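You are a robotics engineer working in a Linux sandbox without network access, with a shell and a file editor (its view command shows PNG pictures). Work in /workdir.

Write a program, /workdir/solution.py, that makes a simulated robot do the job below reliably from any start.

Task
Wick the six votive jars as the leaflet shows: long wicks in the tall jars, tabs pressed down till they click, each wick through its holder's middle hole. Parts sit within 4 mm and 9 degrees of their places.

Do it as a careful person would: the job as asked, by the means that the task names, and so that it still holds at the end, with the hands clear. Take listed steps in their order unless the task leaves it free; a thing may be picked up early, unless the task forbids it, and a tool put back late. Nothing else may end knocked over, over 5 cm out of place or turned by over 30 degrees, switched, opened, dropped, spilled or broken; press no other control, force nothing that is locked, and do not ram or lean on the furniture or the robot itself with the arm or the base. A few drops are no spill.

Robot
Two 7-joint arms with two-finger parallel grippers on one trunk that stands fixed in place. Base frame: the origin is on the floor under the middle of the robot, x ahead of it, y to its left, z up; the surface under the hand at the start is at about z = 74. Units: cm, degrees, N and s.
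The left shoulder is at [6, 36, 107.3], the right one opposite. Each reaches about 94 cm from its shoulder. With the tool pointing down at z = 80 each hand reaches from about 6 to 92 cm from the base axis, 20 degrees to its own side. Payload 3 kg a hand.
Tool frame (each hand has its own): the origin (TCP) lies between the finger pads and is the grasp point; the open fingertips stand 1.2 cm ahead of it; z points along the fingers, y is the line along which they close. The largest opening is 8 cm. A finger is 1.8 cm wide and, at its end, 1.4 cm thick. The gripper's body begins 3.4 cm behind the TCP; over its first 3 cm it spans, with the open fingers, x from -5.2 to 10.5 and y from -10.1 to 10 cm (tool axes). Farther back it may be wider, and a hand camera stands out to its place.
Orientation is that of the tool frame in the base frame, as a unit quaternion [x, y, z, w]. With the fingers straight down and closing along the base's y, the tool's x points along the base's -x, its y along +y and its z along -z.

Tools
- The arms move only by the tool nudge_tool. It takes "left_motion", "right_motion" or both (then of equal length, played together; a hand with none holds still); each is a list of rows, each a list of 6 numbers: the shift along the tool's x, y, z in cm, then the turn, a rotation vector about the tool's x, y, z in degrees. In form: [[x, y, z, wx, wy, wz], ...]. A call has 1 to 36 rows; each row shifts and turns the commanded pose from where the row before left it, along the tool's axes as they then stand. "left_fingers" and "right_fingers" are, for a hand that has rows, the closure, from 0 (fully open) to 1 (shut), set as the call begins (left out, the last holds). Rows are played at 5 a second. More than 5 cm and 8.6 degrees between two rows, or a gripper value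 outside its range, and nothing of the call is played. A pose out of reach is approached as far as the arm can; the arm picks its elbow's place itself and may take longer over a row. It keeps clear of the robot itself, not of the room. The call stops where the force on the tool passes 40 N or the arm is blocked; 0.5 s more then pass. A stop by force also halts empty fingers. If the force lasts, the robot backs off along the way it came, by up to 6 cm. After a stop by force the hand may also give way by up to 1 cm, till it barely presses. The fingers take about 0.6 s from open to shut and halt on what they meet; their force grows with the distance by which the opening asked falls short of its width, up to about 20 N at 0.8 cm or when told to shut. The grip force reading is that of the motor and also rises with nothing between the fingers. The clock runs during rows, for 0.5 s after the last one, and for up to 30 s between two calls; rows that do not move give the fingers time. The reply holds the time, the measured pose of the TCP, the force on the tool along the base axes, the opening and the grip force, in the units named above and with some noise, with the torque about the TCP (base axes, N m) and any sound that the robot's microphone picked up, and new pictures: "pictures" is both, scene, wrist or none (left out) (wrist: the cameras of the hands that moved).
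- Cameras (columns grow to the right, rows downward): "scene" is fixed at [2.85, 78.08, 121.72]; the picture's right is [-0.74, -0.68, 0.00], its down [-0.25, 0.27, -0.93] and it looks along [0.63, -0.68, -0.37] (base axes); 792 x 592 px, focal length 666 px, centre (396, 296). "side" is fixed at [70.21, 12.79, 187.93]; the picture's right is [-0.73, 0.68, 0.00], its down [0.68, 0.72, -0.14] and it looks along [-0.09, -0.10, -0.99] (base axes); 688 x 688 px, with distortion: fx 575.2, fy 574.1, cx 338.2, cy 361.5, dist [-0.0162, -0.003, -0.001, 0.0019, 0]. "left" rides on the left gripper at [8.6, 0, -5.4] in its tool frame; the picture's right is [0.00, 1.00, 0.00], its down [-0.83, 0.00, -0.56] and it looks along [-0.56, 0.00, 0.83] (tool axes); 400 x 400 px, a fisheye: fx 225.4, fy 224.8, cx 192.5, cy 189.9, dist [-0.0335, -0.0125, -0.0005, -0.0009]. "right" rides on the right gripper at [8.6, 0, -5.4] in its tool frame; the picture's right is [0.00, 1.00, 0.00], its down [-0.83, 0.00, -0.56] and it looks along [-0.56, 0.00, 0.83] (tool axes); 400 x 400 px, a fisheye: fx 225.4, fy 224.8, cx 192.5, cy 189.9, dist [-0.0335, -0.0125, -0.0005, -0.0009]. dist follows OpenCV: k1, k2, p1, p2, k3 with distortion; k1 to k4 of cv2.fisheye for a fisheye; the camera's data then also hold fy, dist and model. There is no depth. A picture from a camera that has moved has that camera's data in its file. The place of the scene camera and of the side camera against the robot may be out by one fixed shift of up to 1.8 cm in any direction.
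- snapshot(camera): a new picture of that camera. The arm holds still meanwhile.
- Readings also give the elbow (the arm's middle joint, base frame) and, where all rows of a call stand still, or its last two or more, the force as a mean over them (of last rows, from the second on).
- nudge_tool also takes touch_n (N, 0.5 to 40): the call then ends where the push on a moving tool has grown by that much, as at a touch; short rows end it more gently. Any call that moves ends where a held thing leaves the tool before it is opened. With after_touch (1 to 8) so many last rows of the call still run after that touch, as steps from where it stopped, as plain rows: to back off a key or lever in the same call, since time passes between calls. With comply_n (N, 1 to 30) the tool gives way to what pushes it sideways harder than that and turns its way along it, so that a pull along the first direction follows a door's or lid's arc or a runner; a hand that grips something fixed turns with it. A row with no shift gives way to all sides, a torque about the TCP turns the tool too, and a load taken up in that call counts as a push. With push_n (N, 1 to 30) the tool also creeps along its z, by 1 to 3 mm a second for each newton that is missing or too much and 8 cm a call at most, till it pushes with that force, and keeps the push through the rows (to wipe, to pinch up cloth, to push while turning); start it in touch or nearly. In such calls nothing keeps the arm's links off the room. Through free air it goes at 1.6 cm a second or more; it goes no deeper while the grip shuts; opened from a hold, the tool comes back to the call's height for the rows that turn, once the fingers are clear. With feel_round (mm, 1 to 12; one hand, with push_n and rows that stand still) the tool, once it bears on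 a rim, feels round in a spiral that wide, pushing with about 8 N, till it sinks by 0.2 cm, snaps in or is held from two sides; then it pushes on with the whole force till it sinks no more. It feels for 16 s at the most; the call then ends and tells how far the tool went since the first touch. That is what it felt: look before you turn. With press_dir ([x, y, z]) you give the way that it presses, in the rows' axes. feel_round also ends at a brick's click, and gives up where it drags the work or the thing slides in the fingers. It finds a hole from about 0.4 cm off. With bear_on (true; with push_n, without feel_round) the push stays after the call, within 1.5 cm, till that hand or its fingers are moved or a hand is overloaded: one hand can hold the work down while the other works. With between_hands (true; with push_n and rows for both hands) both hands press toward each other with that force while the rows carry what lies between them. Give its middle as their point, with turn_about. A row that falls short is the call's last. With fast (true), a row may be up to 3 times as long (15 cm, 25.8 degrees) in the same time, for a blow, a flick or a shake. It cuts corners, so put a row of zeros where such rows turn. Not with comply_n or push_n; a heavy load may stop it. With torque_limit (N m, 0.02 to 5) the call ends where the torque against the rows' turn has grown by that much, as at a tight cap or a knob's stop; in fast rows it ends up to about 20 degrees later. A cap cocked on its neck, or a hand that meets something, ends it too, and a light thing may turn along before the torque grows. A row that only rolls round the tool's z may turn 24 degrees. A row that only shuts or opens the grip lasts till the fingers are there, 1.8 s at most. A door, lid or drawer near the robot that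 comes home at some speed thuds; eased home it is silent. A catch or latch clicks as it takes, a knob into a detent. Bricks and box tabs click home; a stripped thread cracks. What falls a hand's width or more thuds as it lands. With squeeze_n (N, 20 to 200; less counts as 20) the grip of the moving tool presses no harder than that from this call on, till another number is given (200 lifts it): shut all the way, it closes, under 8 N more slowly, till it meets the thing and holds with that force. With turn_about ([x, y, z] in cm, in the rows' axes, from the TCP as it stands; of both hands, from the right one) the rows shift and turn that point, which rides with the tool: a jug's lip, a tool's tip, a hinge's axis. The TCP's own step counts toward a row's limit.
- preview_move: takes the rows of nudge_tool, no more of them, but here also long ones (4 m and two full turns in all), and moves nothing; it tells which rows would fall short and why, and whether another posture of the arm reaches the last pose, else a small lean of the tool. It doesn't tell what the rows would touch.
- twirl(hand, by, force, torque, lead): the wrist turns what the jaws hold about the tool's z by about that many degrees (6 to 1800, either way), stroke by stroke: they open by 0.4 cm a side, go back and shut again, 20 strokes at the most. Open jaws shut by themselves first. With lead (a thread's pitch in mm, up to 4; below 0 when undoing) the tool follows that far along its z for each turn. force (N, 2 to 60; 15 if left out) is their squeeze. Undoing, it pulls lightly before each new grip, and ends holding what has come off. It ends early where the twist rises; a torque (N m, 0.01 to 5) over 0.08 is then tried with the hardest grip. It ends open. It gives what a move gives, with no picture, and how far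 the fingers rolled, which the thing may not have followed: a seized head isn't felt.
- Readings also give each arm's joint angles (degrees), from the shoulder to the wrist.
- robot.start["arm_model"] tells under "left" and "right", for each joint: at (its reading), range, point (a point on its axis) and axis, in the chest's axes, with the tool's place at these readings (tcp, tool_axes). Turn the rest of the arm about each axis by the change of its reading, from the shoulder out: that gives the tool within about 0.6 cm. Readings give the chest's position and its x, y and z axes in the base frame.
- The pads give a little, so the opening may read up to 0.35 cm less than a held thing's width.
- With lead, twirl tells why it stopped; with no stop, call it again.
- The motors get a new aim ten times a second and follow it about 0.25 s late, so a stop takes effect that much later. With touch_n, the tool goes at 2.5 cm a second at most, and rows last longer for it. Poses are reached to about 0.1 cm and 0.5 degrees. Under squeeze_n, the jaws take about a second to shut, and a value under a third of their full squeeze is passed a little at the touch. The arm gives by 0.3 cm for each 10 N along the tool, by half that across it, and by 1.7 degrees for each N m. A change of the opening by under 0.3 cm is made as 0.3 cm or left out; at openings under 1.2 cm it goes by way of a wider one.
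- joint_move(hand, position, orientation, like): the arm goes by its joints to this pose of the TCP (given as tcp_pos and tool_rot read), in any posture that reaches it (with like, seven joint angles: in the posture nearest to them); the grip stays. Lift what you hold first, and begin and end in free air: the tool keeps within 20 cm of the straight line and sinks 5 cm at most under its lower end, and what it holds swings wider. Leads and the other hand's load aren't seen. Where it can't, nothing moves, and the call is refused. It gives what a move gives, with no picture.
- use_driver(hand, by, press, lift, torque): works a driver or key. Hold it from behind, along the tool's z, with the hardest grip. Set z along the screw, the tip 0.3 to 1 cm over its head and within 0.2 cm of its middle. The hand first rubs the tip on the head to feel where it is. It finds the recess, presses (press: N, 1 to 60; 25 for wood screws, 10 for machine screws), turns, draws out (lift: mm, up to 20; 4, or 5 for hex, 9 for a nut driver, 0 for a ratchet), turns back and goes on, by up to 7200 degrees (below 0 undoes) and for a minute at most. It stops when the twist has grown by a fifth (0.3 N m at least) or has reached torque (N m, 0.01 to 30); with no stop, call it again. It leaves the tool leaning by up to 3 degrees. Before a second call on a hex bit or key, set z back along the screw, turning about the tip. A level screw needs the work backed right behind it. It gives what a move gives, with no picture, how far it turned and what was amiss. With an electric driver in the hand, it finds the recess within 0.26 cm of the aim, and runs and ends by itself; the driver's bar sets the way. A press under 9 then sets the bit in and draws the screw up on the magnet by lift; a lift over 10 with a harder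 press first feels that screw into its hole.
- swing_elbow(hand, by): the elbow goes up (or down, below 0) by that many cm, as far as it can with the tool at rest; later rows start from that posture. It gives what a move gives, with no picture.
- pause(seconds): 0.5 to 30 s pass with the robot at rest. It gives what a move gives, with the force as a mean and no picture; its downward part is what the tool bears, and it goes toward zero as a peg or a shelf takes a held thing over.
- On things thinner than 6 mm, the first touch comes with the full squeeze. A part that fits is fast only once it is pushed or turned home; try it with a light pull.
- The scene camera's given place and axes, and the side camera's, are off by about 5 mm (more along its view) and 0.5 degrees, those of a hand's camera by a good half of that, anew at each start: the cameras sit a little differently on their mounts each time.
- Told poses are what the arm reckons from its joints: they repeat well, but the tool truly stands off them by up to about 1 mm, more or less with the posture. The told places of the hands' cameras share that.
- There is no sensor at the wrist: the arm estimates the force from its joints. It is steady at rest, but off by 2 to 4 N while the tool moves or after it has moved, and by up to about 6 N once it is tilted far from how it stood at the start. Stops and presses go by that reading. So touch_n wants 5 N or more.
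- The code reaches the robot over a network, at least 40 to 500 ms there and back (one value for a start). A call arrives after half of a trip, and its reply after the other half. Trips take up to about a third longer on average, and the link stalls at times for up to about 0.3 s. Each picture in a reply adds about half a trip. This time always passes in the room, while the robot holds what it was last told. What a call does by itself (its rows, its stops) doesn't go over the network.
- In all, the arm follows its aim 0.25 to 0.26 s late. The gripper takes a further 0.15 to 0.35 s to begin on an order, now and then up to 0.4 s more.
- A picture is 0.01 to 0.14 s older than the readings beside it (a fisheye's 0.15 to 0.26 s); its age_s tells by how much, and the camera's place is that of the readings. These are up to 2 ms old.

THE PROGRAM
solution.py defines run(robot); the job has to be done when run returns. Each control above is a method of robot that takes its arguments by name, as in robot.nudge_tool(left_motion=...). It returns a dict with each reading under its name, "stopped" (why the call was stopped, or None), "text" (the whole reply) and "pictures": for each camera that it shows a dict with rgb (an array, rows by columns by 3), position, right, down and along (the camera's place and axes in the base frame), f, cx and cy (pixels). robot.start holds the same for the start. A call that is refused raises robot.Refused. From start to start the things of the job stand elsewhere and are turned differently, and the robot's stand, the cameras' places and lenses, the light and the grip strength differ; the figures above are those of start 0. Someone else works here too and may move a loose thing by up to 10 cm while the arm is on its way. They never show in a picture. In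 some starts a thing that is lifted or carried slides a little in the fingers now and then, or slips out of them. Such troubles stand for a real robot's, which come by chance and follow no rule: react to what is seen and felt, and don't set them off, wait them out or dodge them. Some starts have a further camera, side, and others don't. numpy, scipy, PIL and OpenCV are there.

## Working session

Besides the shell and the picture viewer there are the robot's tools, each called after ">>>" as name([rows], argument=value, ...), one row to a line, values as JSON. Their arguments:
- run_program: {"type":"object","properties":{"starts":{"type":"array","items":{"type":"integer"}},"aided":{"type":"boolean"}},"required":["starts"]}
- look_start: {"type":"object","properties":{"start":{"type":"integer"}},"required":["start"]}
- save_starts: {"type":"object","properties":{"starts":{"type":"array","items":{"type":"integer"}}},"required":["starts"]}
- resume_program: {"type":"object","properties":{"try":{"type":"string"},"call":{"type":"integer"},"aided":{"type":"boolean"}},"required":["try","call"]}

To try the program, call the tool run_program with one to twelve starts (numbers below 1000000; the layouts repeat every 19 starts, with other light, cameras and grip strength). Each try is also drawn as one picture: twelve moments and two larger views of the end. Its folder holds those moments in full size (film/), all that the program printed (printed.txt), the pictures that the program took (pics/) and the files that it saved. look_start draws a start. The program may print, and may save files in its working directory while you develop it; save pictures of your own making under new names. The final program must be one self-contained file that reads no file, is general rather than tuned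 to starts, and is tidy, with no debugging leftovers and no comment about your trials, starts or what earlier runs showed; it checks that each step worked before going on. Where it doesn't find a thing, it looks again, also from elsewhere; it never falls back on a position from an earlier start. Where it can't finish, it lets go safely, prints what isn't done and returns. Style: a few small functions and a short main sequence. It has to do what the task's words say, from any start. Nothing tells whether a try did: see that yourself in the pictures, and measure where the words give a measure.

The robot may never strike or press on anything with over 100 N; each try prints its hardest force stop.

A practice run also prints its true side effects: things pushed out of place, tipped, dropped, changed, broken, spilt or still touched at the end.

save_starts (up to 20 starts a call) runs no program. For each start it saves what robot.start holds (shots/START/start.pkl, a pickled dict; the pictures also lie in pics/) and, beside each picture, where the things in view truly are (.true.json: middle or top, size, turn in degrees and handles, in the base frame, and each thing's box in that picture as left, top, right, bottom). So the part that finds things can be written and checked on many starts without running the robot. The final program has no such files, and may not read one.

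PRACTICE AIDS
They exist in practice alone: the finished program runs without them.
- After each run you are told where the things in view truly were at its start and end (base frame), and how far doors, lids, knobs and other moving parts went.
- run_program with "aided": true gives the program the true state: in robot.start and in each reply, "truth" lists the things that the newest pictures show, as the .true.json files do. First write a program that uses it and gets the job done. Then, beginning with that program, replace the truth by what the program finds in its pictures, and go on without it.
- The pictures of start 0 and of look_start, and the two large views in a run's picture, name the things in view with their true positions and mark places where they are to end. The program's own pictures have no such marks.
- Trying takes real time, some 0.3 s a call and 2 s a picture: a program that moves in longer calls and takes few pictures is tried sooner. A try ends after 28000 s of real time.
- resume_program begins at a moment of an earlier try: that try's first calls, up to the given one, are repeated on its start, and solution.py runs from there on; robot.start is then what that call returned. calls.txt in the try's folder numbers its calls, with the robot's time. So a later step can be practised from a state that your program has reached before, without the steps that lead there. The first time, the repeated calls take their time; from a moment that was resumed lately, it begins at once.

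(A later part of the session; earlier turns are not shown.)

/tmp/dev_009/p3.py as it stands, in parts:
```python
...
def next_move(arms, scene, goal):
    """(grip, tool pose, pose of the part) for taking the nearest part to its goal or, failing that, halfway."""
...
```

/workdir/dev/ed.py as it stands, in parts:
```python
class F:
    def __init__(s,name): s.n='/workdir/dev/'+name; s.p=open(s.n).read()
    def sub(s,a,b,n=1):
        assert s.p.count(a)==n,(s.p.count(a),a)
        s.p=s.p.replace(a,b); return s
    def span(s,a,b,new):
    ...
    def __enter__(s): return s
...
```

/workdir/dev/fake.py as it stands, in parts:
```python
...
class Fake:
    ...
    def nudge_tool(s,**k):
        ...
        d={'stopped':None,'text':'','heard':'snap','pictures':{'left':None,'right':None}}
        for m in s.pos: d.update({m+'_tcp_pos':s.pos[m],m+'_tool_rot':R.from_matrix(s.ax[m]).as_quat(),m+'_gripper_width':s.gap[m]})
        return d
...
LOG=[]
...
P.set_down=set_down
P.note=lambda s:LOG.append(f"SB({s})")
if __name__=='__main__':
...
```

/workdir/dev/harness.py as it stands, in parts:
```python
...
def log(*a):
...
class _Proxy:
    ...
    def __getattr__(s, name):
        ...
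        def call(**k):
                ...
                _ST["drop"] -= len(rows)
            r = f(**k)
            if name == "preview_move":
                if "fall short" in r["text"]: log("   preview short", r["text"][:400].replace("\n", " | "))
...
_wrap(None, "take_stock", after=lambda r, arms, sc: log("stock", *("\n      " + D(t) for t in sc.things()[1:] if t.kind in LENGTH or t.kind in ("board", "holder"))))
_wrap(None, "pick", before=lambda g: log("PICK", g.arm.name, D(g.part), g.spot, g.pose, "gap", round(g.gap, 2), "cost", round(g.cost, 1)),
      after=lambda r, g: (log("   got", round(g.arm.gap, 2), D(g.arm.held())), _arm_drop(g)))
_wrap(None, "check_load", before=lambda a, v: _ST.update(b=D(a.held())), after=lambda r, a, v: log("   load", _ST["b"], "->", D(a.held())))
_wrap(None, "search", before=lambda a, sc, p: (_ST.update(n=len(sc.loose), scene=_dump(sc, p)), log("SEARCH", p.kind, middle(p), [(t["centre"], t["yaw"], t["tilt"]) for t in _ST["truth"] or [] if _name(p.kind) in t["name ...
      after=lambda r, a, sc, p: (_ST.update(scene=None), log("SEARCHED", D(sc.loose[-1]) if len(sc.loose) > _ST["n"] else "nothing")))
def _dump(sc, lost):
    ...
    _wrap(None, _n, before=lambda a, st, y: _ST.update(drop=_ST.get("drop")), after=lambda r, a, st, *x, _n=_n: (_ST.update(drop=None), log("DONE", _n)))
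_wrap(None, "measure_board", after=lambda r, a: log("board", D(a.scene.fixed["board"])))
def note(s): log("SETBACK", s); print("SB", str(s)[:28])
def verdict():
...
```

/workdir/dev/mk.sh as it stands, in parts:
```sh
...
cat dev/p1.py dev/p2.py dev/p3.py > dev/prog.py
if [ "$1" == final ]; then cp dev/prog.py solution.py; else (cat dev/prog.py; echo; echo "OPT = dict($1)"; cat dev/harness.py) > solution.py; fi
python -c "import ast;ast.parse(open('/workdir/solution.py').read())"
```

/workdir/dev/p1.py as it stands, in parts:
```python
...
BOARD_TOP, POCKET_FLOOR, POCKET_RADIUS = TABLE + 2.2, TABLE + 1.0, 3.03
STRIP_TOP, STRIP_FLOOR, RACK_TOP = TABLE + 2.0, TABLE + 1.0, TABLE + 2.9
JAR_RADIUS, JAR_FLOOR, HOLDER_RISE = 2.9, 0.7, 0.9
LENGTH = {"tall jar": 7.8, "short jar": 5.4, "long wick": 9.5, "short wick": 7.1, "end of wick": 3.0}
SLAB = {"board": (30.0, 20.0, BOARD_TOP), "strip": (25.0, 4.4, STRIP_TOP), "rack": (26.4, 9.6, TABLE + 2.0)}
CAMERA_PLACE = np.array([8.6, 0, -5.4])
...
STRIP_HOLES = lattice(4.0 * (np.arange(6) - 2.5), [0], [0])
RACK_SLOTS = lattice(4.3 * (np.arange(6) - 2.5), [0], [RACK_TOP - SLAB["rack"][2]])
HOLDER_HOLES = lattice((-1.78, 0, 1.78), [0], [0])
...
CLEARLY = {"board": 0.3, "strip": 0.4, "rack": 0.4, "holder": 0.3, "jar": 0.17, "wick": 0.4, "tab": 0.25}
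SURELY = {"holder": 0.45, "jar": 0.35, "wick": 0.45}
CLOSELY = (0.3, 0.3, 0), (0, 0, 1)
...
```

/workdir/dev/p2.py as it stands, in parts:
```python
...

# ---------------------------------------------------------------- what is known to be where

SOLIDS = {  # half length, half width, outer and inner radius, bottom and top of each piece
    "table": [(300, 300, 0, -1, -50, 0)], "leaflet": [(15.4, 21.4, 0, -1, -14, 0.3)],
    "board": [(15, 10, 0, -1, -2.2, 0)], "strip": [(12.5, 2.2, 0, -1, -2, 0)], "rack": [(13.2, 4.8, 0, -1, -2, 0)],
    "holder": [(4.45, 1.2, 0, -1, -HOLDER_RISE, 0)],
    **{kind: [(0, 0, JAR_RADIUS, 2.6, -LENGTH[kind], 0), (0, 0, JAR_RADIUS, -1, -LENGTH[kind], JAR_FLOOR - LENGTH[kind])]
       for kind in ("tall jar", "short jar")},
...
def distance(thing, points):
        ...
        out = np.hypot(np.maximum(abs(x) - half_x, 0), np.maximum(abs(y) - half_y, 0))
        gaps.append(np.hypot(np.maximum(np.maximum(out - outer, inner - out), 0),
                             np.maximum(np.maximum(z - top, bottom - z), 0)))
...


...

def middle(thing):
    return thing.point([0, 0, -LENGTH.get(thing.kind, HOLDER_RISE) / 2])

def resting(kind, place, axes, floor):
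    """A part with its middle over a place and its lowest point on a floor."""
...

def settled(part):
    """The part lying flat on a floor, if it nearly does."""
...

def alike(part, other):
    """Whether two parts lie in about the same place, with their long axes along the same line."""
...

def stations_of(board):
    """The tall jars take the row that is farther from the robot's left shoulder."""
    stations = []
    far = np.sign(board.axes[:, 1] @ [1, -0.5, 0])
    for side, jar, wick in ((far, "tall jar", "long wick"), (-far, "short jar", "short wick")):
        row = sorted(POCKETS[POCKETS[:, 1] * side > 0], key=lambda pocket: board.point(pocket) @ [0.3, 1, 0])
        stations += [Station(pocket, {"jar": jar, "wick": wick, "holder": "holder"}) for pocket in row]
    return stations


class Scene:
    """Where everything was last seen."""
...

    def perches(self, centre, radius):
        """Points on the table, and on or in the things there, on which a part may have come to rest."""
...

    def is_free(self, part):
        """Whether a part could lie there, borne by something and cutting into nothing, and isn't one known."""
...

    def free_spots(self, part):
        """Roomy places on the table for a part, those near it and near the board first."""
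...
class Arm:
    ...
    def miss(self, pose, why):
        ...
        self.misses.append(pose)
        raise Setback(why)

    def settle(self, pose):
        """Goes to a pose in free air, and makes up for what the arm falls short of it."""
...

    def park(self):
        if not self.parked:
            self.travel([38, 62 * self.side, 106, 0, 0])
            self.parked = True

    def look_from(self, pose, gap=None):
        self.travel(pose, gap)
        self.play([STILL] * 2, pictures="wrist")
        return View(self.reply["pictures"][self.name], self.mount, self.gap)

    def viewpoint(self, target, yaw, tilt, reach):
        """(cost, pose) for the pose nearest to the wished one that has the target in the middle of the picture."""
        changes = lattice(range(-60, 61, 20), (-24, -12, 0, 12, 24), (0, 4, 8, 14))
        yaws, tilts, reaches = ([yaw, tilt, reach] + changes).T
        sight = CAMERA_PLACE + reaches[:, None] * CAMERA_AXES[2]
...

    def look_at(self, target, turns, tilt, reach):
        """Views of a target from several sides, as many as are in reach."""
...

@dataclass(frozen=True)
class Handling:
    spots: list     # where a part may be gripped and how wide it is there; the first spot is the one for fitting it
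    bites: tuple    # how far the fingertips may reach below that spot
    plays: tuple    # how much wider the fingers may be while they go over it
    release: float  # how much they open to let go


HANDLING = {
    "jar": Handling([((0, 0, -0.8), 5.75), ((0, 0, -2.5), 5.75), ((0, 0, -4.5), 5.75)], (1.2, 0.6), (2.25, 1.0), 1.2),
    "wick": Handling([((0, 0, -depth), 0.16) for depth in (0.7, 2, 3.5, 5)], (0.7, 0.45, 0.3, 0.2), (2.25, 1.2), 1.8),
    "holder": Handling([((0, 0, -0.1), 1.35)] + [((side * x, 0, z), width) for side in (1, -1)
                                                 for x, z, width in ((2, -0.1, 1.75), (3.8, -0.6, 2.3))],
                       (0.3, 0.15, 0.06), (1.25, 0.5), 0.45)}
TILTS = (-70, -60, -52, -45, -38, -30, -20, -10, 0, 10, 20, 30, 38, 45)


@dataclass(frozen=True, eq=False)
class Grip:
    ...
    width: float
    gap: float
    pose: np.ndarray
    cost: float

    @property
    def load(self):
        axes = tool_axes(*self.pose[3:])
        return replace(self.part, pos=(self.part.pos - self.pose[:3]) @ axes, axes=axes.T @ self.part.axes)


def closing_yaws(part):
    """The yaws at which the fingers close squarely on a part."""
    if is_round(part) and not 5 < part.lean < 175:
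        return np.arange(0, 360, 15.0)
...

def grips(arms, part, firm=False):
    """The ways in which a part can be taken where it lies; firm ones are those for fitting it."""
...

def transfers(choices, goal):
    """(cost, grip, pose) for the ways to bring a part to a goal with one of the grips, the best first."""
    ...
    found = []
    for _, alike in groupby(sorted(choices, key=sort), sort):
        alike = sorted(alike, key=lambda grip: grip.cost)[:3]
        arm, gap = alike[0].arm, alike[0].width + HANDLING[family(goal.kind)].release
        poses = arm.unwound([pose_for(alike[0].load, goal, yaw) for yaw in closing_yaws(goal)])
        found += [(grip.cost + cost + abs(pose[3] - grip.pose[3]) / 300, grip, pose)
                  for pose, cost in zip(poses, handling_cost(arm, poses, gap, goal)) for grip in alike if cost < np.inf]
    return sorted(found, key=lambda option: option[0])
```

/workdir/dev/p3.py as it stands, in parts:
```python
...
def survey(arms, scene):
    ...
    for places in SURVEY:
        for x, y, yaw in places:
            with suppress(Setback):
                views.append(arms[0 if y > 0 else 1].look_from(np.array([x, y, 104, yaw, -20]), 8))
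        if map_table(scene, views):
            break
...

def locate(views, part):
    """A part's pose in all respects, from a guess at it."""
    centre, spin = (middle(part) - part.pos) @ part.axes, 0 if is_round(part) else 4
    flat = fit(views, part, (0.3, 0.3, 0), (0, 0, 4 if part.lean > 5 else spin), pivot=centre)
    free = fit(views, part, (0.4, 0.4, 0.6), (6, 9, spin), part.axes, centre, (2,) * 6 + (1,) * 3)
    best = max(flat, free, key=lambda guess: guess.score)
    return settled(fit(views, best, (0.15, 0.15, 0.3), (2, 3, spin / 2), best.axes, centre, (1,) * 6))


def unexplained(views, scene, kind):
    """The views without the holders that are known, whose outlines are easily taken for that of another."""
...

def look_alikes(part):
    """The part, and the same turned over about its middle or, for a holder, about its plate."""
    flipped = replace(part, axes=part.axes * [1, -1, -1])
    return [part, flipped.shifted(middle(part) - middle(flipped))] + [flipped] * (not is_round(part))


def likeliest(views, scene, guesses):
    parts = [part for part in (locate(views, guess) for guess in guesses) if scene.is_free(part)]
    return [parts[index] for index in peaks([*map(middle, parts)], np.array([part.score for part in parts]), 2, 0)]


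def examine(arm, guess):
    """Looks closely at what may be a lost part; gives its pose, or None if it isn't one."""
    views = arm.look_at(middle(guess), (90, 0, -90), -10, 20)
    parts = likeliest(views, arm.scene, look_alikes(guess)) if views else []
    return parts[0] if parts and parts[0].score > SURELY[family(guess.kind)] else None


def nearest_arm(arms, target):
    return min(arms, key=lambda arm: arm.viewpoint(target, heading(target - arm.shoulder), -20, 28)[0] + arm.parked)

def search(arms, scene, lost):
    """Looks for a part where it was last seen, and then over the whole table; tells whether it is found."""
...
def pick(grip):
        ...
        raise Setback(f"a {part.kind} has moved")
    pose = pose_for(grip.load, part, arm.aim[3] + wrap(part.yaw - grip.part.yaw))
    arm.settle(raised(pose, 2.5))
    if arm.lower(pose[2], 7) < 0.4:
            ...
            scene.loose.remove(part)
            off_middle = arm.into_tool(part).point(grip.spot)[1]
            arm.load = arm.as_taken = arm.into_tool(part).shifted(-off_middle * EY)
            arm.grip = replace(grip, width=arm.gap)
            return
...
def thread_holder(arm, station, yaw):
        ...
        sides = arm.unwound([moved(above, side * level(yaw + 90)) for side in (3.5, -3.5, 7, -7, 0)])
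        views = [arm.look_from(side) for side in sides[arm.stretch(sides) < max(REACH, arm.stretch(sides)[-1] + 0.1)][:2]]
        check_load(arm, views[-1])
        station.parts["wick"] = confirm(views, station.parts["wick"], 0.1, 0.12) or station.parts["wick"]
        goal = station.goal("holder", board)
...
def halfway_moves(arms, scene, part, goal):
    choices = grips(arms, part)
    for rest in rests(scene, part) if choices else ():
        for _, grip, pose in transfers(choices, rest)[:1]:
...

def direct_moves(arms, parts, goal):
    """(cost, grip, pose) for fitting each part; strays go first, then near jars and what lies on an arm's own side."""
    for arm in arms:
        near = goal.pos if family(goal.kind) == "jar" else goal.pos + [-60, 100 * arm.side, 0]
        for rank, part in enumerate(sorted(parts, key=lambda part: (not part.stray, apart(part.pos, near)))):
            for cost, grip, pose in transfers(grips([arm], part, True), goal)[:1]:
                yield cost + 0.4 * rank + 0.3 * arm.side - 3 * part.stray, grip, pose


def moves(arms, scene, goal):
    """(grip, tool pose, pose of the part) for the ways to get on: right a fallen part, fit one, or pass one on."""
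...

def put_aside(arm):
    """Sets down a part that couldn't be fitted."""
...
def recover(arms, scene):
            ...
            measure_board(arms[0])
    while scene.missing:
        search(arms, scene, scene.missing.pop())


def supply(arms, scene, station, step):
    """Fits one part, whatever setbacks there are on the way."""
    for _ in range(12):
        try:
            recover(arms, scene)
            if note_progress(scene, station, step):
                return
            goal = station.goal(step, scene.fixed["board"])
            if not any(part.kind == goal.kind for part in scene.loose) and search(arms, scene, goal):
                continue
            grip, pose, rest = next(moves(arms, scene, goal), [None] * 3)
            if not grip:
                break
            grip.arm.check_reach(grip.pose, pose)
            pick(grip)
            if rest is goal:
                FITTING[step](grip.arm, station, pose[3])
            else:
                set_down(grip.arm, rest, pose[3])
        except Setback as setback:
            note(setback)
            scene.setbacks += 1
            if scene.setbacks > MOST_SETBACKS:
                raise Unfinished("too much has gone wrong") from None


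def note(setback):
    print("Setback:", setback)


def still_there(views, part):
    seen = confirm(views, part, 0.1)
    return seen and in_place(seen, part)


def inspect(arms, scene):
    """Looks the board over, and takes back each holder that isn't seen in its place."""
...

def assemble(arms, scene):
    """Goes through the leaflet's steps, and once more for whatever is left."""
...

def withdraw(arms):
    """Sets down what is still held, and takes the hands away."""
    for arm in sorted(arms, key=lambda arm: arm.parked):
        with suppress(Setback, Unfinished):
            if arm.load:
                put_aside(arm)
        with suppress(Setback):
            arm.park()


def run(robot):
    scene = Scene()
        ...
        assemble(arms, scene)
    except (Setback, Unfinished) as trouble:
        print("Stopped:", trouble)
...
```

View /tmp/v.png

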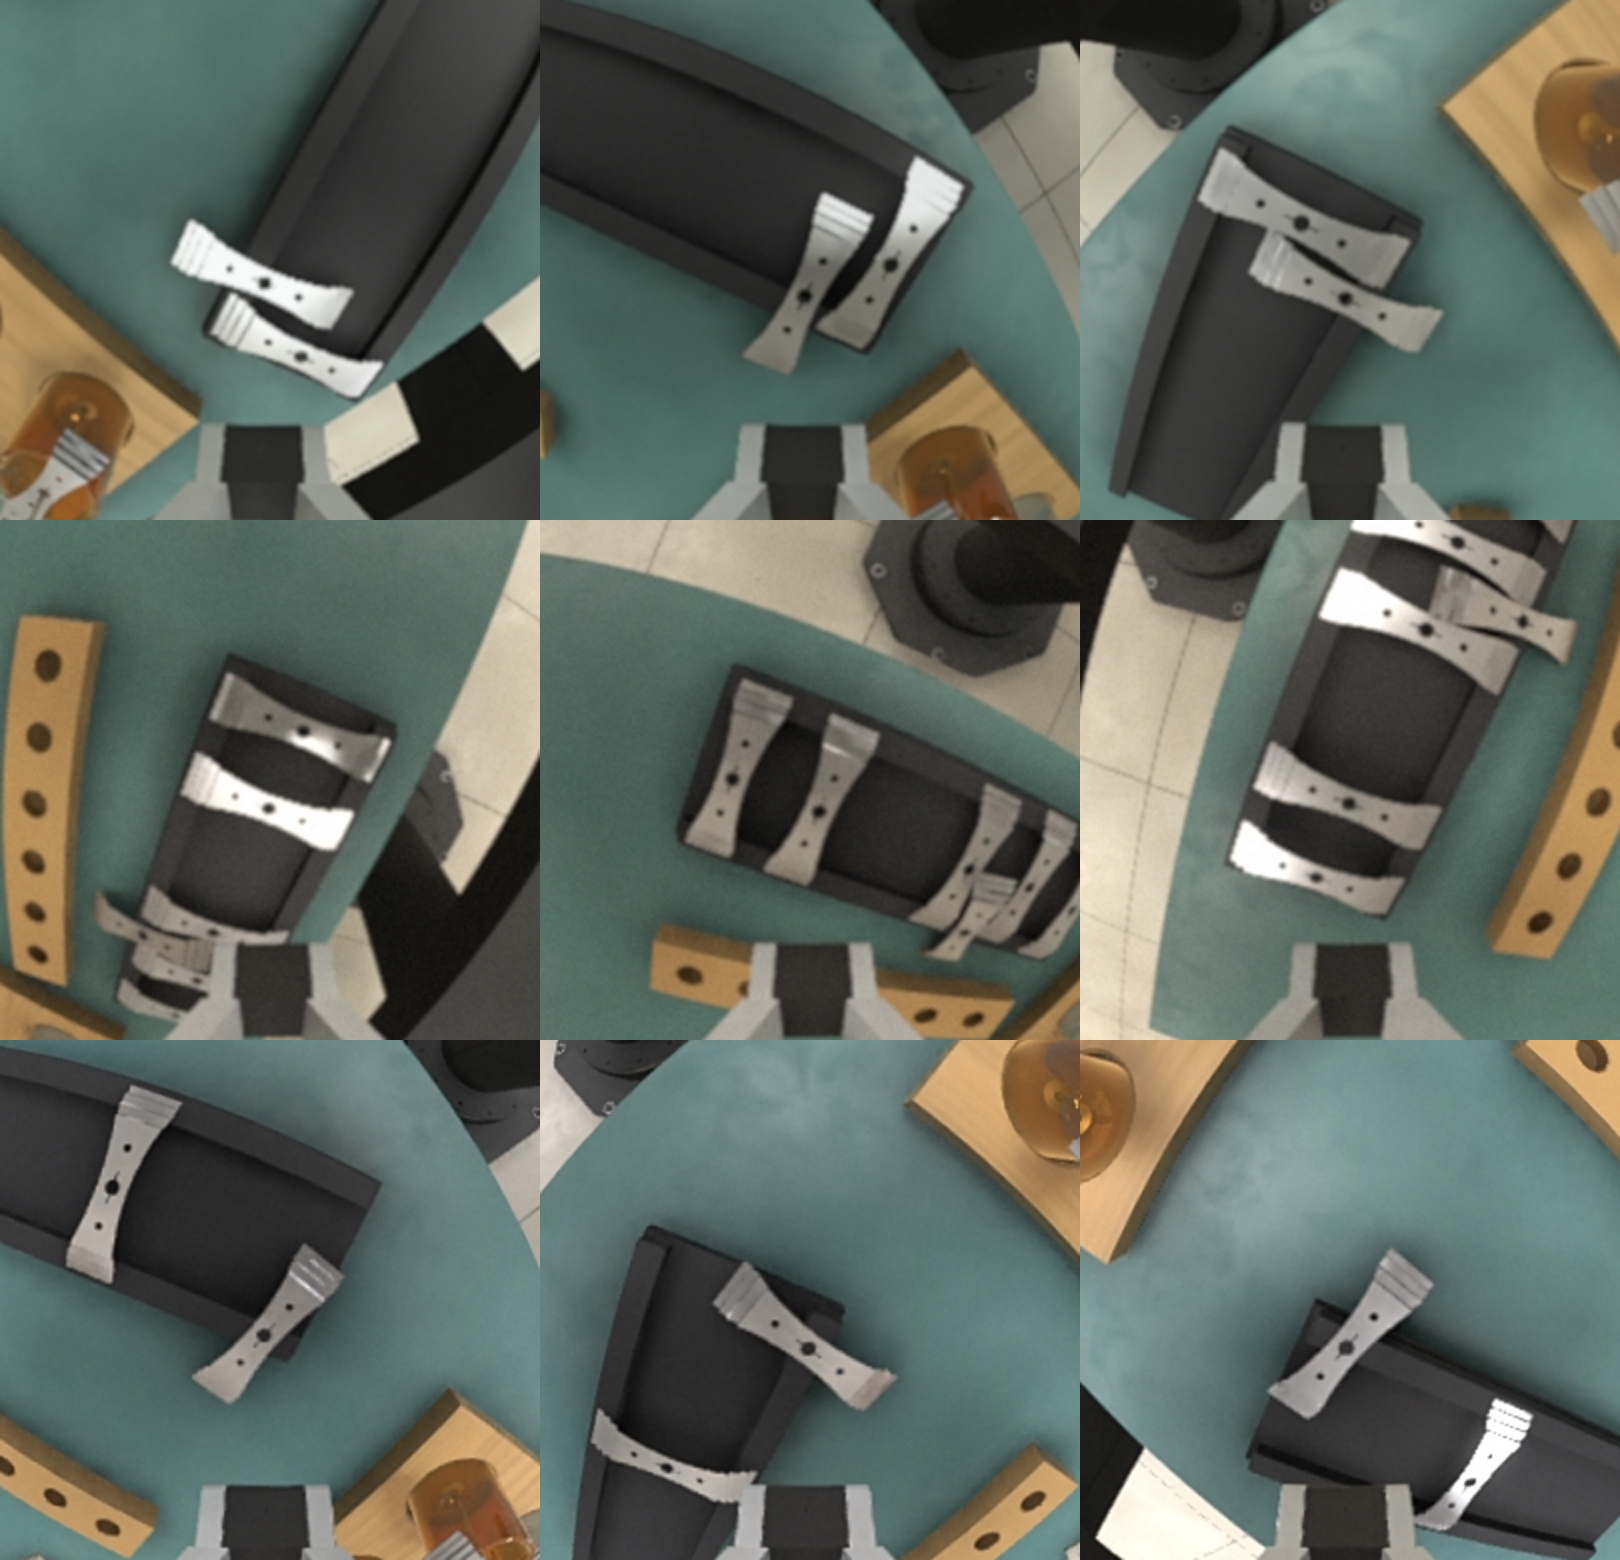

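```bash
cd /workdir/dev && cat > /tmp/e1.py <<'E'
import sys; sys.path.insert(0,'/workdir/dev')
from ed import F
with F('p1.py') as f:
    f.sub('''STRIP_TOP, STRIP_FLOOR, RACK_TOP = TABLE + 2.0, TABLE + 1.0, TABLE + 2.9''','''STRIP_TOP, STRIP_FLOOR, RAIL_TOP, RACK_FLOOR = TABLE + 2.0, TABLE + 1.0, TABLE + 2.0, TABLE + 0.4''')
    f.sub('''"rack": (26.4, 9.6, TABLE + 2.0)}''','''"rack": (26.4, 9.6, RAIL_TOP)}''')
    f.sub('''[RACK_TOP - SLAB["rack"][2]])''','''[HOLDER_RISE])''')
    f.sub('''    @property
    def yaw(self):''','''    def swung(self, spot, turn):
        """Turned about one of its spots by a rotation vector."""
        axes = Rotation.from_rotvec(turn, degrees=True).as_matrix() @ self.axes
        return replace(self, pos=self.point(spot) - axes @ spot, axes=axes)

    @property
    def yaw(self):''')
    f.sub('''SURELY = {"holder": 0.45, "jar": 0.35, "wick": 0.45}''','''SURELY = {"holder": 0.55, "jar": 0.35, "wick": 0.5}''')
with F('p2.py') as f:
    f.sub('''SOLIDS = {  # half length, half width, outer and inner radius, bottom and top of each piece''','''SOLIDS = {  # half length, half width, radius, half width of the hollow, bottom and top of each piece''')
    f.sub('''"strip": [(12.5, 2.2, 0, -1, -2, 0)], "rack": [(13.2, 4.8, 0, -1, -2, 0)],
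''','''"strip": [(12.5, 2.2, 0, -1, -2, 0)],
    "rack": [(13.2, 4.8, 0, 3.3, -2, 0), (13.2, 4.8, 0, -1, -2, RACK_FLOOR - RAIL_TOP)],
''')
    f.sub('''        gaps.append(np.hypot(np.maximum(np.maximum(out - outer, inner - out), 0),''','''        gaps.append(np.hypot(np.maximum(np.maximum(out - outer, inner - (out if outer else abs(y))), 0),''')
    f.span('def middle(thing):','def resting(','''def centre(kind):
    return -UP * LENGTH.get(kind, HOLDER_RISE) / 2


def middle(thing):
    return thing.point(centre(thing.kind))


''')
    f.span('def settled(part):','def alike(','''def settled(part, floor):
    """The part lying flat on a floor, if it nearly does."""
    hinge = unit(np.cross(UP, part.axes[:, 2]) + 1e-9 * EX)
    for lean in RESTING_LEANS[family(part.kind)]:
        flat = part.swung(centre(part.kind), hinge * (lean - part.lean))
        rest = resting(part.kind, middle(part), flat.axes, floor)
        if abs(lean - part.lean) < 7 and abs(middle(rest) - middle(part))[2] < 0.4:
            return replace(rest, score=part.score)
    return part


''')
    f.span('    def perches(self','    def is_free(','''    def floor(self, part):
        """The height of the flat surface under a part."""
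        heights, point = (BOARD_TOP, STRIP_TOP, RACK_FLOOR), middle(part)
        for kind, holes, radius, floor in (("board", POCKETS, 2, POCKET_FLOOR), ("strip", STRIP_HOLES, 0.5, STRIP_FLOOR)):
            if is_round(part) and part.lean < 10 and apart(self.fixed[kind].point(holes), point).min() < radius:
                return floor
        return next((z for kind, z in zip(SLAB, heights) if distance(self.fixed[kind], at_height(point, TABLE)) == 0), TABLE)

    def perches(self, place, radius):
        """Points on the table, and on or in the things there, on which a part may have come to rest."""
        places = FIELD[self.top & (apart(FIELD, place) < radius)]
        found = [places[self.distance(places + (TABLE + 1) * UP, *self.loose) > 0] + TABLE * UP,
                 self.fixed["board"].point(POCKETS + (POCKET_FLOOR - BOARD_TOP) * UP),
                 self.fixed["strip"].point(STRIP_HOLES + (STRIP_FLOOR - STRIP_TOP) * UP)]
        for thing in self.things():
            if family(thing.kind) in (*SLAB, "holder", "jar") and thing.lean < 5:
                above = places + thing.pos[2] * UP
                found.append(above[(distance(thing, above) < 0.6) | (apart(above, thing.pos) < 5 * (thing.kind == "rack"))
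                                   | (apart(above, thing.pos) < JAR_RADIUS)])
            if family(thing.kind) == "jar":
                inside = places + (thing.pos[2] - LENGTH[thing.kind] + JAR_FLOOR) * UP
                found += [inside[apart(inside, thing.pos) < 2], thing.point([[0, 0, 0.1 - HOLDER_RISE]])]
        found = np.vstack(found)
        return found[apart(found, place) < radius]

''')
E
echo ok
```

```text
ok
```

```bash
cd /workdir/dev && mkdir -p bak && cp p1.py p2.py p3.py harness.py bak/ && cat > /tmp/e1.py <<'E'
import sys; sys.path.insert(0,'/workdir/dev')
from ed import F
with F('p1.py') as f:
    f.sub('''STRIP_TOP, STRIP_FLOOR, RACK_TOP = TABLE + 2.0, TABLE + 1.0, TABLE + 2.9''','''STRIP_TOP, STRIP_FLOOR, RAIL_TOP, RACK_FLOOR = TABLE + 2.0, TABLE + 1.0, TABLE + 2.0, TABLE + 0.4''')
    f.sub('''"rack": (26.4, 9.6, TABLE + 2.0)}''','''"rack": (26.4, 9.6, RAIL_TOP)}''')
    f.sub('''[RACK_TOP - SLAB["rack"][2]])''','''[HOLDER_RISE])''')
    f.sub('''    @property
    def yaw(self):''','''    def swung(self, spot, turn):
        """Turned about one of its spots by a rotation vector."""
        axes = Rotation.from_rotvec(turn, degrees=True).as_matrix() @ self.axes
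        return replace(self, pos=self.point(spot) - axes @ spot, axes=axes)

    @property
    def yaw(self):''')
    f.sub('''SURELY = {"holder": 0.45, "jar": 0.35, "wick": 0.45}''','''SURELY = {"holder": 0.55, "jar": 0.35, "wick": 0.5}''')
with F('p2.py') as f:
    f.sub('''SOLIDS = {  # half length, half width, outer and inner radius, bottom and top of each piece''','''SOLIDS = {  # half length, half width, radius, half width of the hollow, bottom and top of each piece''')
    f.sub('''"strip": [(12.5, 2.2, 0, -1, -2, 0)], "rack": [(13.2, 4.8, 0, -1, -2, 0)],
''','''"strip": [(12.5, 2.2, 0, -1, -2, 0)],
    "rack": [(13.2, 4.8, 0, 3.3, -2, 0), (13.2, 4.8, 0, -1, -2, RACK_FLOOR - RAIL_TOP)],
''')
    f.sub('''        gaps.append(np.hypot(np.maximum(np.maximum(out - outer, inner - out), 0),''','''        gaps.append(np.hypot(np.maximum(np.maximum(out - outer, inner - (out if outer else abs(y))), 0),''')
    f.span('def middle(thing):','def resting(','''def centre(kind):
    return -UP * LENGTH.get(kind, HOLDER_RISE) / 2


def middle(thing):
    return thing.point(centre(thing.kind))


''')
    f.span('def settled(part):','def alike(','')
    f.span('    def perches(self','    def is_free(','''    def floors(self, points):
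        """The height of the flat surface under each point."""
        over = [distance(self.fixed[kind], points * [1, 1, 0] + (TABLE + 0.1) * UP) == 0 for kind in SLAB]
        return np.select(over, (BOARD_TOP, STRIP_TOP, RACK_FLOOR), TABLE)

    def perches(self, place, radius):
        """Points on the table, and on or in the things there, on which a part may have come to rest."""
        places = FIELD[self.top & (apart(FIELD, place) < radius)]
        found = [places + np.outer(self.floors(places), UP), FIELD[covered(self.fixed["rack"], 0.6)] + RAIL_TOP * UP,
                 self.fixed["board"].point(POCKETS + (POCKET_FLOOR - BOARD_TOP) * UP),
                 self.fixed["strip"].point(STRIP_HOLES + (STRIP_FLOOR - STRIP_TOP) * UP)]
        for thing in self.things():
            if family(thing.kind) in ("holder", "jar") and thing.lean < 5:
                above = places + thing.pos[2] * UP
                found.append(above[(distance(thing, above) < 0.6) | (apart(above, thing.pos) < JAR_RADIUS)])
            if family(thing.kind) == "jar":
                inside = places + (thing.pos[2] - LENGTH[thing.kind] + JAR_FLOOR) * UP
                found += [inside[apart(inside, thing.pos) < 2], thing.point([[0, 0, 0.1 - HOLDER_RISE]])]
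        found = np.vstack(found)
        return found[apart(found, place) < radius]

    def settled(self, part):
        """The part resting squarely on what is under it, if it nearly does."""
        hinge = unit(np.cross(UP, part.axes[:, 2]) + 1e-9 * EX)
        floors = self.floors(middle(part)), POCKET_FLOOR if is_round(part) else RAIL_TOP
        for lean, floor in product(RESTING_LEANS[family(part.kind)], floors):
            rest = resting(part.kind, middle(part), part.swung(UP, hinge * (lean - part.lean)).axes, floor)
            if abs(lean - part.lean) < 7 and abs(middle(rest) - middle(part))[2] < 0.4:
                return replace(rest, score=part.score)
        return part

''')
    f.span('def stations_of(board):','class Scene:','''def stations_of(board):
    """The tall jars take the row that is farther from the robot's left shoulder."""
    far = np.sign(board.axes[:, 1] @ [1, -0.5, 0])
    rows = {far: ("tall jar", "long wick", "holder"), -far: ("short jar", "short wick", "holder")}
    return [Station(pocket, dict(zip(map(family, kinds), kinds)))
            for side, kinds in rows.items() for pocket in POCKETS[POCKETS[:, 1] * side > 0]]


''')
    f.sub('''        raise Setback(why)

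    def settle''','''        raise Miss(why)

    def settle''')
    f.span('    def park(self):','    def look_from(','''    def park(self):
        if not self.parked:
            self.travel([38, 62 * self.side, 106, 0, 0])
            self.parked = True

    def untangle(self):
        """Turns the shoulder back if it has swung over backward, where it has little freedom left."""
        if np.abs(self.reply[f"{self.name}_joint angles"][0:3:2]).max() > 100:
            self.park()
            self.note(self.robot.joint_move(hand=self.name, position=self.pos.tolist(), orientation=[0, 1, 0, 0],
                                            like=[0, 0, 0, 120, 0, 45, 0]))
            self.sync()

''')
    f.span('    def look_at(self','\n\n# ------','''    def looks_from(self, poses):
        """Views from those of the poses that are reached."""
        for pose in poses:
            with suppress(Miss):
                yield self.look_from(pose)

    def look_at(self, target, turns, tilt, reach):
        """Views of a target from several sides, as many as are in reach."""
        options = (self.viewpoint(target, heading(target - self.shoulder) + turn, tilt, reach) for turn in turns)
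        return list(self.looks_from(pose for cost, pose in options if cost < np.inf))
''')
    # grips
    f.span('@dataclass(frozen=True)\nclass Handling','TILTS =','''@dataclass(frozen=True)
class Handling:
    spots: list     # where a part may be gripped, how wide it is there and the yaw of the grip; the first is for fitting
    skews: tuple    # how far the fingers may turn a stray part as they close
    bites: tuple    # how far the fingertips may reach below the spot
    plays: tuple    # how much wider the fingers may be while they go over it
    release: float  # how much they open to let go


HANDLING = {
    "jar": Handling([((0, 0, -depth), 5.75, 0) for depth in (0.8, 2.5, 4.5)], (), (1.2, 0.6), (2.25, 1.0), 1.2),
    "wick": Handling([((0, 0, -depth), 0.16, 0) for depth in (0.7, 2, 3.5, 5)], (30, -30, 55, -55),
                     (0.7, 0.45, 0.3, 0.2), (2.25, 1.2), 1.8),
    "holder": Handling([((0, 0, -0.1), 1.35, 0), ((2, 0, -0.1), 1.75, 0), ((-2, 0, -0.1), 1.75, 0),
                        ((3.8, 0, -0.6), 2.3, 0), ((-3.8, 0, -0.6), 2.3, 0), ((0, 0, 0.1), 6.1, 90)], (25, -25),
                       (0.3, 0.15, 0.06), (1.25, 0.5), 0.45)}
''')
    f.span('    gap: float\n    pose: np.ndarray','def closing_yaws','''    gap: float
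    skew: float
    pose: np.ndarray
    cost: float

    @property
    def load(self):
        """The part in the tool's frame, once the fingers have closed."""
        axes, part = tool_axes(*self.pose[3:]), self.part.swung(self.spot, self.skew * UP)
        return replace(part, pos=(part.pos - self.pose[:3]) @ axes, axes=axes.T @ part.axes)


''')
    f.span('def grips(arms','def transfers(','''def grips(arms, part, firm=False, skew=0):
    """The ways in which a part can be taken where it lies; firm ones are those for fitting it."""
    found, handling = [], HANDLING[family(part.kind)]
    for arm, (rank, (spot, width, turn)) in product(arms, enumerate(handling.spots[:1 if firm else None])):
        if skew and (turn or arm.scene.cuts(part.swung(spot, skew * UP), part)):
            continue
        for bite, play in product(handling.bites[:1 if firm else None], handling.plays):
            gap = width / np.cos(np.radians(skew)) + 1.8 * np.tan(np.radians(abs(skew))) + play
            poses = arm.unwound([[*part.point(spot) - tool_axes(yaw, tilt) @ pad_point(tilt, bite), yaw, tilt]
                                 for yaw in closing_yaws(part) + turn + skew for tilt in ((0,) if turn else TILTS)])
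            costs = handling_cost(arm, poses, gap, part) + 0.5 * rank + 5 * (1 - bite / handling.bites[0])
            found += [Grip(arm, part, spot, width, gap, skew, pose, cost + abs(skew) / 15 + 0.3 * arm.parked)
                      for pose, cost in zip(poses, costs) if np.isfinite(cost)]
            if np.isfinite(costs).any():
                break
    return found


''')
    f.span('    def is_free(self','    def free_spots(','''    def cuts(self, part, *skip):
        """Whether a part would cut into the board, the strip, the rack or a jar."""
        core = middle(part) + 0.7 * (part.point(hull(part.kind)) - middle(part))
        thin = [thing for thing in self.things() if family(thing.kind) not in (*SLAB, "jar")]
        return np.mean(self.distance(core, *thin, *skip) == 0) > 0.1

    def is_free(self, part):
        """Whether a part could lie there, borne by something and cutting into nothing, and isn't one known."""
        borne = self.distance(part.point(hull(part.kind)), self.fixed["leaflet"]).min() < 0.7
        return borne and not self.cuts(part) and not any(
            alike(part, other) for other in self.things() if family(other.kind) == family(part.kind))

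''')
    f.sub('''    for _, alike in groupby(sorted(choices, key=sort), sort):
        alike = sorted(alike, key=lambda grip: grip.cost)[:3]
        arm, gap = alike[0].arm, alike[0].width + HANDLING[family(goal.kind)].release
        poses = arm.unwound([pose_for(alike[0].load, goal, yaw) for yaw in closing_yaws(goal)])
        found += [(grip.cost + cost + abs(pose[3] - grip.pose[3]) / 300, grip, pose)
                  for pose, cost in zip(poses, handling_cost(arm, poses, gap, goal)) for grip in alike if cost < np.inf]''',
'''    for _, group in groupby(sorted(choices, key=sort), sort):
        group = sorted(group, key=lambda grip: grip.cost)[:3]
        arm, gap = group[0].arm, group[0].width + HANDLING[family(goal.kind)].release
        poses = arm.unwound([pose_for(group[0].load, goal, yaw) for yaw in closing_yaws(goal)])
        found += [(grip.cost + cost + abs(pose[3] - grip.pose[3]) / 300, grip, pose)
                  for pose, cost in zip(poses, handling_cost(arm, poses, gap, goal)) for grip in group if cost < np.inf]''')
with F('p3.py') as f:
    f.span('        for x, y, yaw in places:','        if map_table','''        for x, y, yaw in places:
            views += arms[0 if y > 0 else 1].looks_from([np.array([x, y, 104, yaw, -20])])
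''')
    f.span('def locate(views','def unexplained','''def locate(views, part):
    """A part's pose in all respects, from a guess at it."""
    pivot, spin = centre(part.kind), 0 if is_round(part) else 4
    flat = fit(views, part, (0.3, 0.3, 0), (0, 0, 4 if part.lean > 5 else spin), pivot=pivot)
    free = fit(views, part, (0.4, 0.4, 0.6), (6, 9, spin), part.axes, pivot, (2,) * 6 + (1,) * 3)
    best = max(flat, free, key=lambda guess: guess.score)
    return fit(views, best, (0.15, 0.15, 0.3), (2, 3, spin / 2), best.axes, pivot, (1,) * 6)


''')
    f.span('def look_alikes(part):','def nearest_arm','''def look_alikes(part):
    """The part, and the same tipped or turned over."""
    pivot = centre(part.kind) * is_round(part)
    return [part.swung(pivot, angle * part.axes[:, 1]) for angle in (0, 20, -20, 180, 160, 200)]


def likeliest(views, scene, guesses):
    parts = [*filter(scene.is_free, (scene.settled(locate(views, guess)) for guess in guesses))]
    return [parts[index] for index in peaks([*map(middle, parts)], np.array([part.score for part in parts]), 2, 0)]


def examine(arm, guess):
    """Looks closely at what may be a lost part; gives its pose, or None if it isn't one."""
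    views = unexplained(arm.look_at(middle(guess), (90, 0, -90), -10, 20), arm.scene, guess.kind)
    parts = likeliest(views, arm.scene, look_alikes(guess)) if views else []
    return parts[0] if parts and parts[0].score > SURELY[family(guess.kind)] else None


''')
    f.span('def search(arms','\n\n# ------','''def search(arms, scene, kind, place):
    """Looks for a part round a place; tells whether it is found."""
    target = at_height(place, BOARD_TOP)
    arm = nearest_arm(arms, target)
    views = unexplained(arm.look_at(target, (0,), -30, 28) + arm.look_at(target, (-60, 60), 0, 28), scene, kind)
    guesses = sweep(views, scene, kind, scene.perches(target, 17)) if views else []
    for guess in likeliest(views, scene, guesses)[:2]:
        part = guess.score > 0.7 * SURELY[family(kind)] and examine(arm, guess)
        if part:
            scene.loose.append(replace(part, stray=True))
            return True
    return False


def search_table(arms, scene, goal):
    places = sorted(FIELD[10::45, 10::45][scene.top[10::45, 10::45]], key=lambda place: apart(place, goal.pos))
    return any(search(arms, scene, goal.kind, place) for place in places)
''')
    f.span('    pose = pose_for(grip.load, part, arm.aim[3] + wrap(','    arm.settle(raised(pose, 2.5))','''    turn = heading(part.axes @ grip.part.axes[0])
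    pose = arm.unwound(grip.pose + np.r_[part.point(grip.spot) - grip.part.point(grip.spot), turn, 0])
''')
    f.sub('''            off_middle = arm.into_tool(part).point(grip.spot)[1]
            arm.load = arm.as_taken = arm.into_tool(part).shifted(-off_middle * EY)
''','''            load = arm.into_tool(part.swung(grip.spot, grip.skew * UP))
            arm.load = arm.as_taken = load.shifted(-load.point(grip.spot)[1] * EY)
''')
    f.span('        views = [arm.look_from(side) for side in sides','        station.parts["wick"] = confirm','''        sides = sides[arm.stretch(sides) < max(REACH, arm.stretch(sides)[-1] + 0.1)]
        views = list(islice(arm.looks_from(sides), 2)) or [arm.look_from(above)]
        check_load(arm, views[-1])
''')
    f.sub('''    choices = grips(arms, part)
    for rest''','''    skews = HANDLING[family(part.kind)].skews * (part.stray and len(closing_yaws(part)) == 2)
    choices = [grip for skew in (0, *skews) for grip in grips(arms, part, skew=skew)]
    for rest''')
    f.span('def direct_moves(','def moves(','''def direct_moves(arms, parts, goal):
    """(cost, grip, pose) for fitting each part; strays go first, then those that have the shortest way."""
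    ranked = sorted(parts, key=lambda part: (not part.stray, apart(part.pos, goal.pos)))
    for arm, (rank, part) in product(arms, enumerate(ranked)):
        for cost, grip, pose in transfers(grips([arm], part, True), goal)[:1]:
            yield cost + 0.6 * rank - 3 * part.stray, grip, pose


''')
    f.sub('''def put_aside(arm):''','''def next_move(arms, scene, goal):
    """The best move that the robot says it can make; None if there is none."""
    for _ in range(20):
        with suppress(Miss):
            move = next(moves(arms, scene, goal), None)
            if move:
                grip, pose, _ = move
                grip.arm.check_reach(grip.pose, pose)
            return move
    return None


def put_aside(arm):''')
    f.span('    while scene.missing:','def note(setback)','''    while scene.missing:
        lost = scene.missing.pop()
        search(arms, scene, lost.kind, middle(lost))
    for arm in arms:
        arm.untangle()


def advance(arms, scene, station, step):
    """Brings a part to a station, or nearer to it; tells whether there is more to be done for that."""
    recover(arms, scene)
    if note_progress(scene, station, step):
        return False
    goal = station.goal(step, scene.fixed["board"])
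    if not any(part.kind == goal.kind for part in scene.loose):
        return search_table(arms, scene, goal)
    move = next_move(arms, scene, goal)
    if move:
        grip, pose, rest = move
        pick(grip)
        if rest is goal:
            FITTING[step](grip.arm, station, pose[3])
        else:
            set_down(grip.arm, rest, pose[3])
    return bool(move)


def supply(arms, scene, station, step):
    """Fits one part, whatever setbacks there are on the way."""
    for _ in range(12):
        try:
            if not advance(arms, scene, station, step):
                return
        except Setback as setback:
            print(f"Trying again: {setback}.")
            scene.setbacks += 1
            if scene.setbacks > MOST_SETBACKS:
                raise Unfinished("too much has gone wrong") from None


''')
    f.span('def note(setback):','def still_there','')
    f.span('def assemble(arms','        inspect(arms','''def in_order(scene, step):
    """The stations, tall ones first but for the holders, and so that no part is carried over finished work."""
    source = np.mean([part.pos for part in scene.loose if family(part.kind) == step] or [np.zeros(3)], axis=0)
    return sorted(scene.stations, key=lambda station: (-LENGTH.get(station.kinds[step], 0),
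                                                       -apart(scene.fixed["board"].point(station.pocket), source)))


def assemble(arms, scene):
    """Goes through the leaflet's steps, and once more for whatever is left."""
    for _ in range(2):
        for done, step in enumerate(FITTING):
            for station in in_order(scene, step):
                if len(station.parts) == done:
                    supply(arms, scene, station, step)
''')
    f.span('def withdraw(arms):','def run(robot)','''def withdraw(arms):
    """Sets down what is still held, and takes the hands away."""
    for arm in sorted(arms, key=lambda arm: arm.parked):
        with suppress(Setback, Unfinished, arm.robot.Refused):
            if arm.load:
                put_aside(arm)
        with suppress(Setback, arm.robot.Refused):
            arm.park()


''')
    f.sub('except (Setback, Unfinished) as trouble:','except (Setback, Unfinished, robot.Refused) as trouble:')
    f.sub('''        except Setback as setback:
            print''','''        except (Setback, arms[0].robot.Refused) as setback:
            print''')
with F('harness.py') as f:
    f.sub('''def note(s): log("SETBACK", s); print("SB", str(s)[:28])''','''_print = print
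def print(*a):
    s = " ".join(map(str, a))
    if s.startswith("Trying again"): log("SETBACK", s[14:]); _print("SB", s[14:40])
    else: log("PRINT", s); _print(s)''')
    f.sub('before=lambda a, sc, p: (_ST.update(n=len(sc.loose), scene=_dump(sc, p)), log("SEARCH", p.kind, middle(p), [(t["centre"], t["yaw"], t["tilt"]) for t in _ST["truth"] or [] if _name(p.kind) in t["name"] and np.linalg.norm(t["centre"] - middle(p)) < 25])),',
          'before=lambda a, sc, k, p: (_ST.update(n=len(sc.loose), scene=_dump(sc, Thing(k, p - centre(k), np.eye(3)))), log("SEARCH", k, p, [(t["centre"], t["yaw"], t["tilt"]) for t in _ST["truth"] or [] if _name(k) in t["name"] and apart(t["centre"], p) < 20 and all(np.linalg.norm(t["centre"] - middle(q)) > 0.7 for q in sc.things()[5:])])),')
    f.sub('after=lambda r, a, sc, p: (_ST.update(scene=None)','after=lambda r, a, sc, k, p: (_ST.update(scene=None)')
    f.sub('"gap", round(g.gap, 2), "cost"','"gap", round(g.gap, 2), "skew", g.skew, "cost"')
    f.sub('_wrap(None, "measure_board"','_wrap(Arm, "miss", before=lambda a, p, why: log("   miss", a.name, p, why))\n_wrap(None, "measure_board"')
    f.sub('            r = f(**k)\n','            if name == "joint_move": log("JOINT", k, _ST["reply"][k["hand"] + "_joint angles"])\n            r = f(**k)\n')
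with F('fake.py') as f:
    f.sub("m+'_gripper_width':s.gap[m]}","m+'_gripper_width':s.gap[m],m+'_joint angles':[0]*7}")
    f.sub('P.note=lambda s:LOG.append(f"SB({s})")','P.print=lambda s:LOG.append(f"SB({s})")')
E
python /tmp/e1.py && ./mk.sh final && cd /workdir && (OMP_NUM_THREADS=1 python dev/fake.py 0 1 2 3 4 5 6 7 8 9 > /tmp/f0 2>&1 & OMP_NUM_THREADS=1 python dev/fake.py 10 11 12 13 14 15 16 17 18 > /tmp/f1 2>&1; wait; cat /tmp/f0 /tmp/f1 | cut -c1-330)
```

```text
0 left 0 13s R15>30 R15>30 R15>30 R15>45 R15>45 R0/10>45 L22>-82 R22>98 R22>98 R22>98 R22>98 R22>98 
1 left 0 16s L15/-10>-45 L-30>-30 L-30>-30 L-30>-15 R30>60 R15>60 R15/20>45 L24>-84 L24>-84 R24>96 R24>96 R24>96 R24>96 
2 left 0 15s L-30>-0 L-30>-15 L-45>-30 L-45>0 L-45>-15 L-45>-30 L8>7 L8>7 L8>7 L8>7 R8>7 R8>7 
3 left 0 12s L15/30>-0 L-30/20>-15 R30/20>45 R15/10>30 R15/30>45 R15/10>45 R15/10>45 L11>-9 L11>-9 L11>-9 L11>-9 R11>-9 R11>-9 
4 left 0 12s L-0/10>-15 R15/30>45 R15>30 R15>30 R15/10>45 R15>45 R0>30 L18>-19 L18>-19 R18>-19 R18>-19 R18>-19 R18>-19 
5 left 0 16s L-30>-30 L-45>-30 L-45>-30 R15>60 R15>45 R15/10>45 R4>77 R4>77 L4>-103 R4>77 R4>77 R4>77 
6 left 0 16s L-45>-15 L-45>-30 L-45>-30 L-45>-15 L-45>-30 L-60>-45 L-1>-8 L-1>-8 L-1>-8 L-1>-8 L-1>-8 L-1>-8 
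7 left 0 16s L-15/10>-30 R30>45 R15>30 R15>30 R15>45 R15>45 R15/10>30 R26>78 L26>-102 R26>78 R26>78 R26>78 R26>78 
8 left 0 15s L-30>0 L-30>-15 L-45>-30 L-45>-15 R15>45 R15>45 L-13>-2 L-13>-2 L-13>-2 L-13>-2 L-13>-2 L-13>-2 
9 left 0 15s L-30>-30 L-30>-15 L-30>-15 R30>60 L-30/20>0 R15/20>60 L27>-73 L27>-73 R27>107 L27>-73 R27>107 R27>107 
10 left 0 17s L30/10>-15 R15>45 R30/10>45 R30/10>30 R15>45 R15/10>45 R15 DOWN[ 68. -24.]l0t0 L-45/38>-45 L-20>-93 L-20>-93 L-20>-93 L-20>-93 L-20>-93 R-20>87 
11 left 0 14s L-30>-15 L-30/10>-15 R15>30 R15/20>45 R15>45 R15>45 L-3>-4 L-3>-4 L-3>-4 L-3>-4 L-3>-4 L-3/10>-4 
12 left 0 13s L-15>-15 L-30>-15 L-30>-15 L-30/10>-15 L-30/20>0 L-30/20>-0 L-17>-85 L-17>-85 L-17>-85 L-17>-85 L-17>-85 L-17>-85 
13 left 0 17s L15/10>-15 L30/10>-45 R15>45 R30/20>45 L-30/38>-30 R15/10>45 R15 DOWN[72.  4.]l0t0 L-30>-15 R15 DOWN[72.  4.]l0t0 L-30>-15 L12>-84 L12>-84 L12>-84 L12>-84 L12/10>-84 R12>96 
14 left 0 15s L-30/10>-30 R30>45 L-30/10>-30 R30>60 R15>45 L-30/20>-15 L-17>-91 L-17>-91 L-17>-91 L-17>-91 L-17>-91 L73[0.1] DOWN[66.  0.]l0t0 R45>89 
15 left 0 13s L30/10>0 L-30>-15 L-30/10>-15 R15/10>30 R15/30>45 R15/10>45 R15>30 L0>-1 L0>-1 L-0/10>-1 R0/10>-1 R0/20>-1 R0>-1 
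16 left 0 15s L-30>-30 L-30>-30 L-45>-30 R15>60 R15>45 R15/10>45 L-9>-87 L-9>-87 L-9>-87 L-9>-87 L-9>-87 R-9>93 
17 left 0 15s L-30>-15 L-30>-15 L-45>-30 L-45/10>-15 R15>45 R15>45 L-0>-1 L0>-1 L-0>-1 L0>-1 L-0>-1 L0/10>-1 
18 left 0 13s L15/10>-15 L15/38>-30 L-15>-15 L-15>-15 L-30>-15 L-30>-15 L-30/10>-15 L-30/10>-15 L3>-87 L3>-87 L3>-87 L3>-87 R3>93 L3/10>-87 
```

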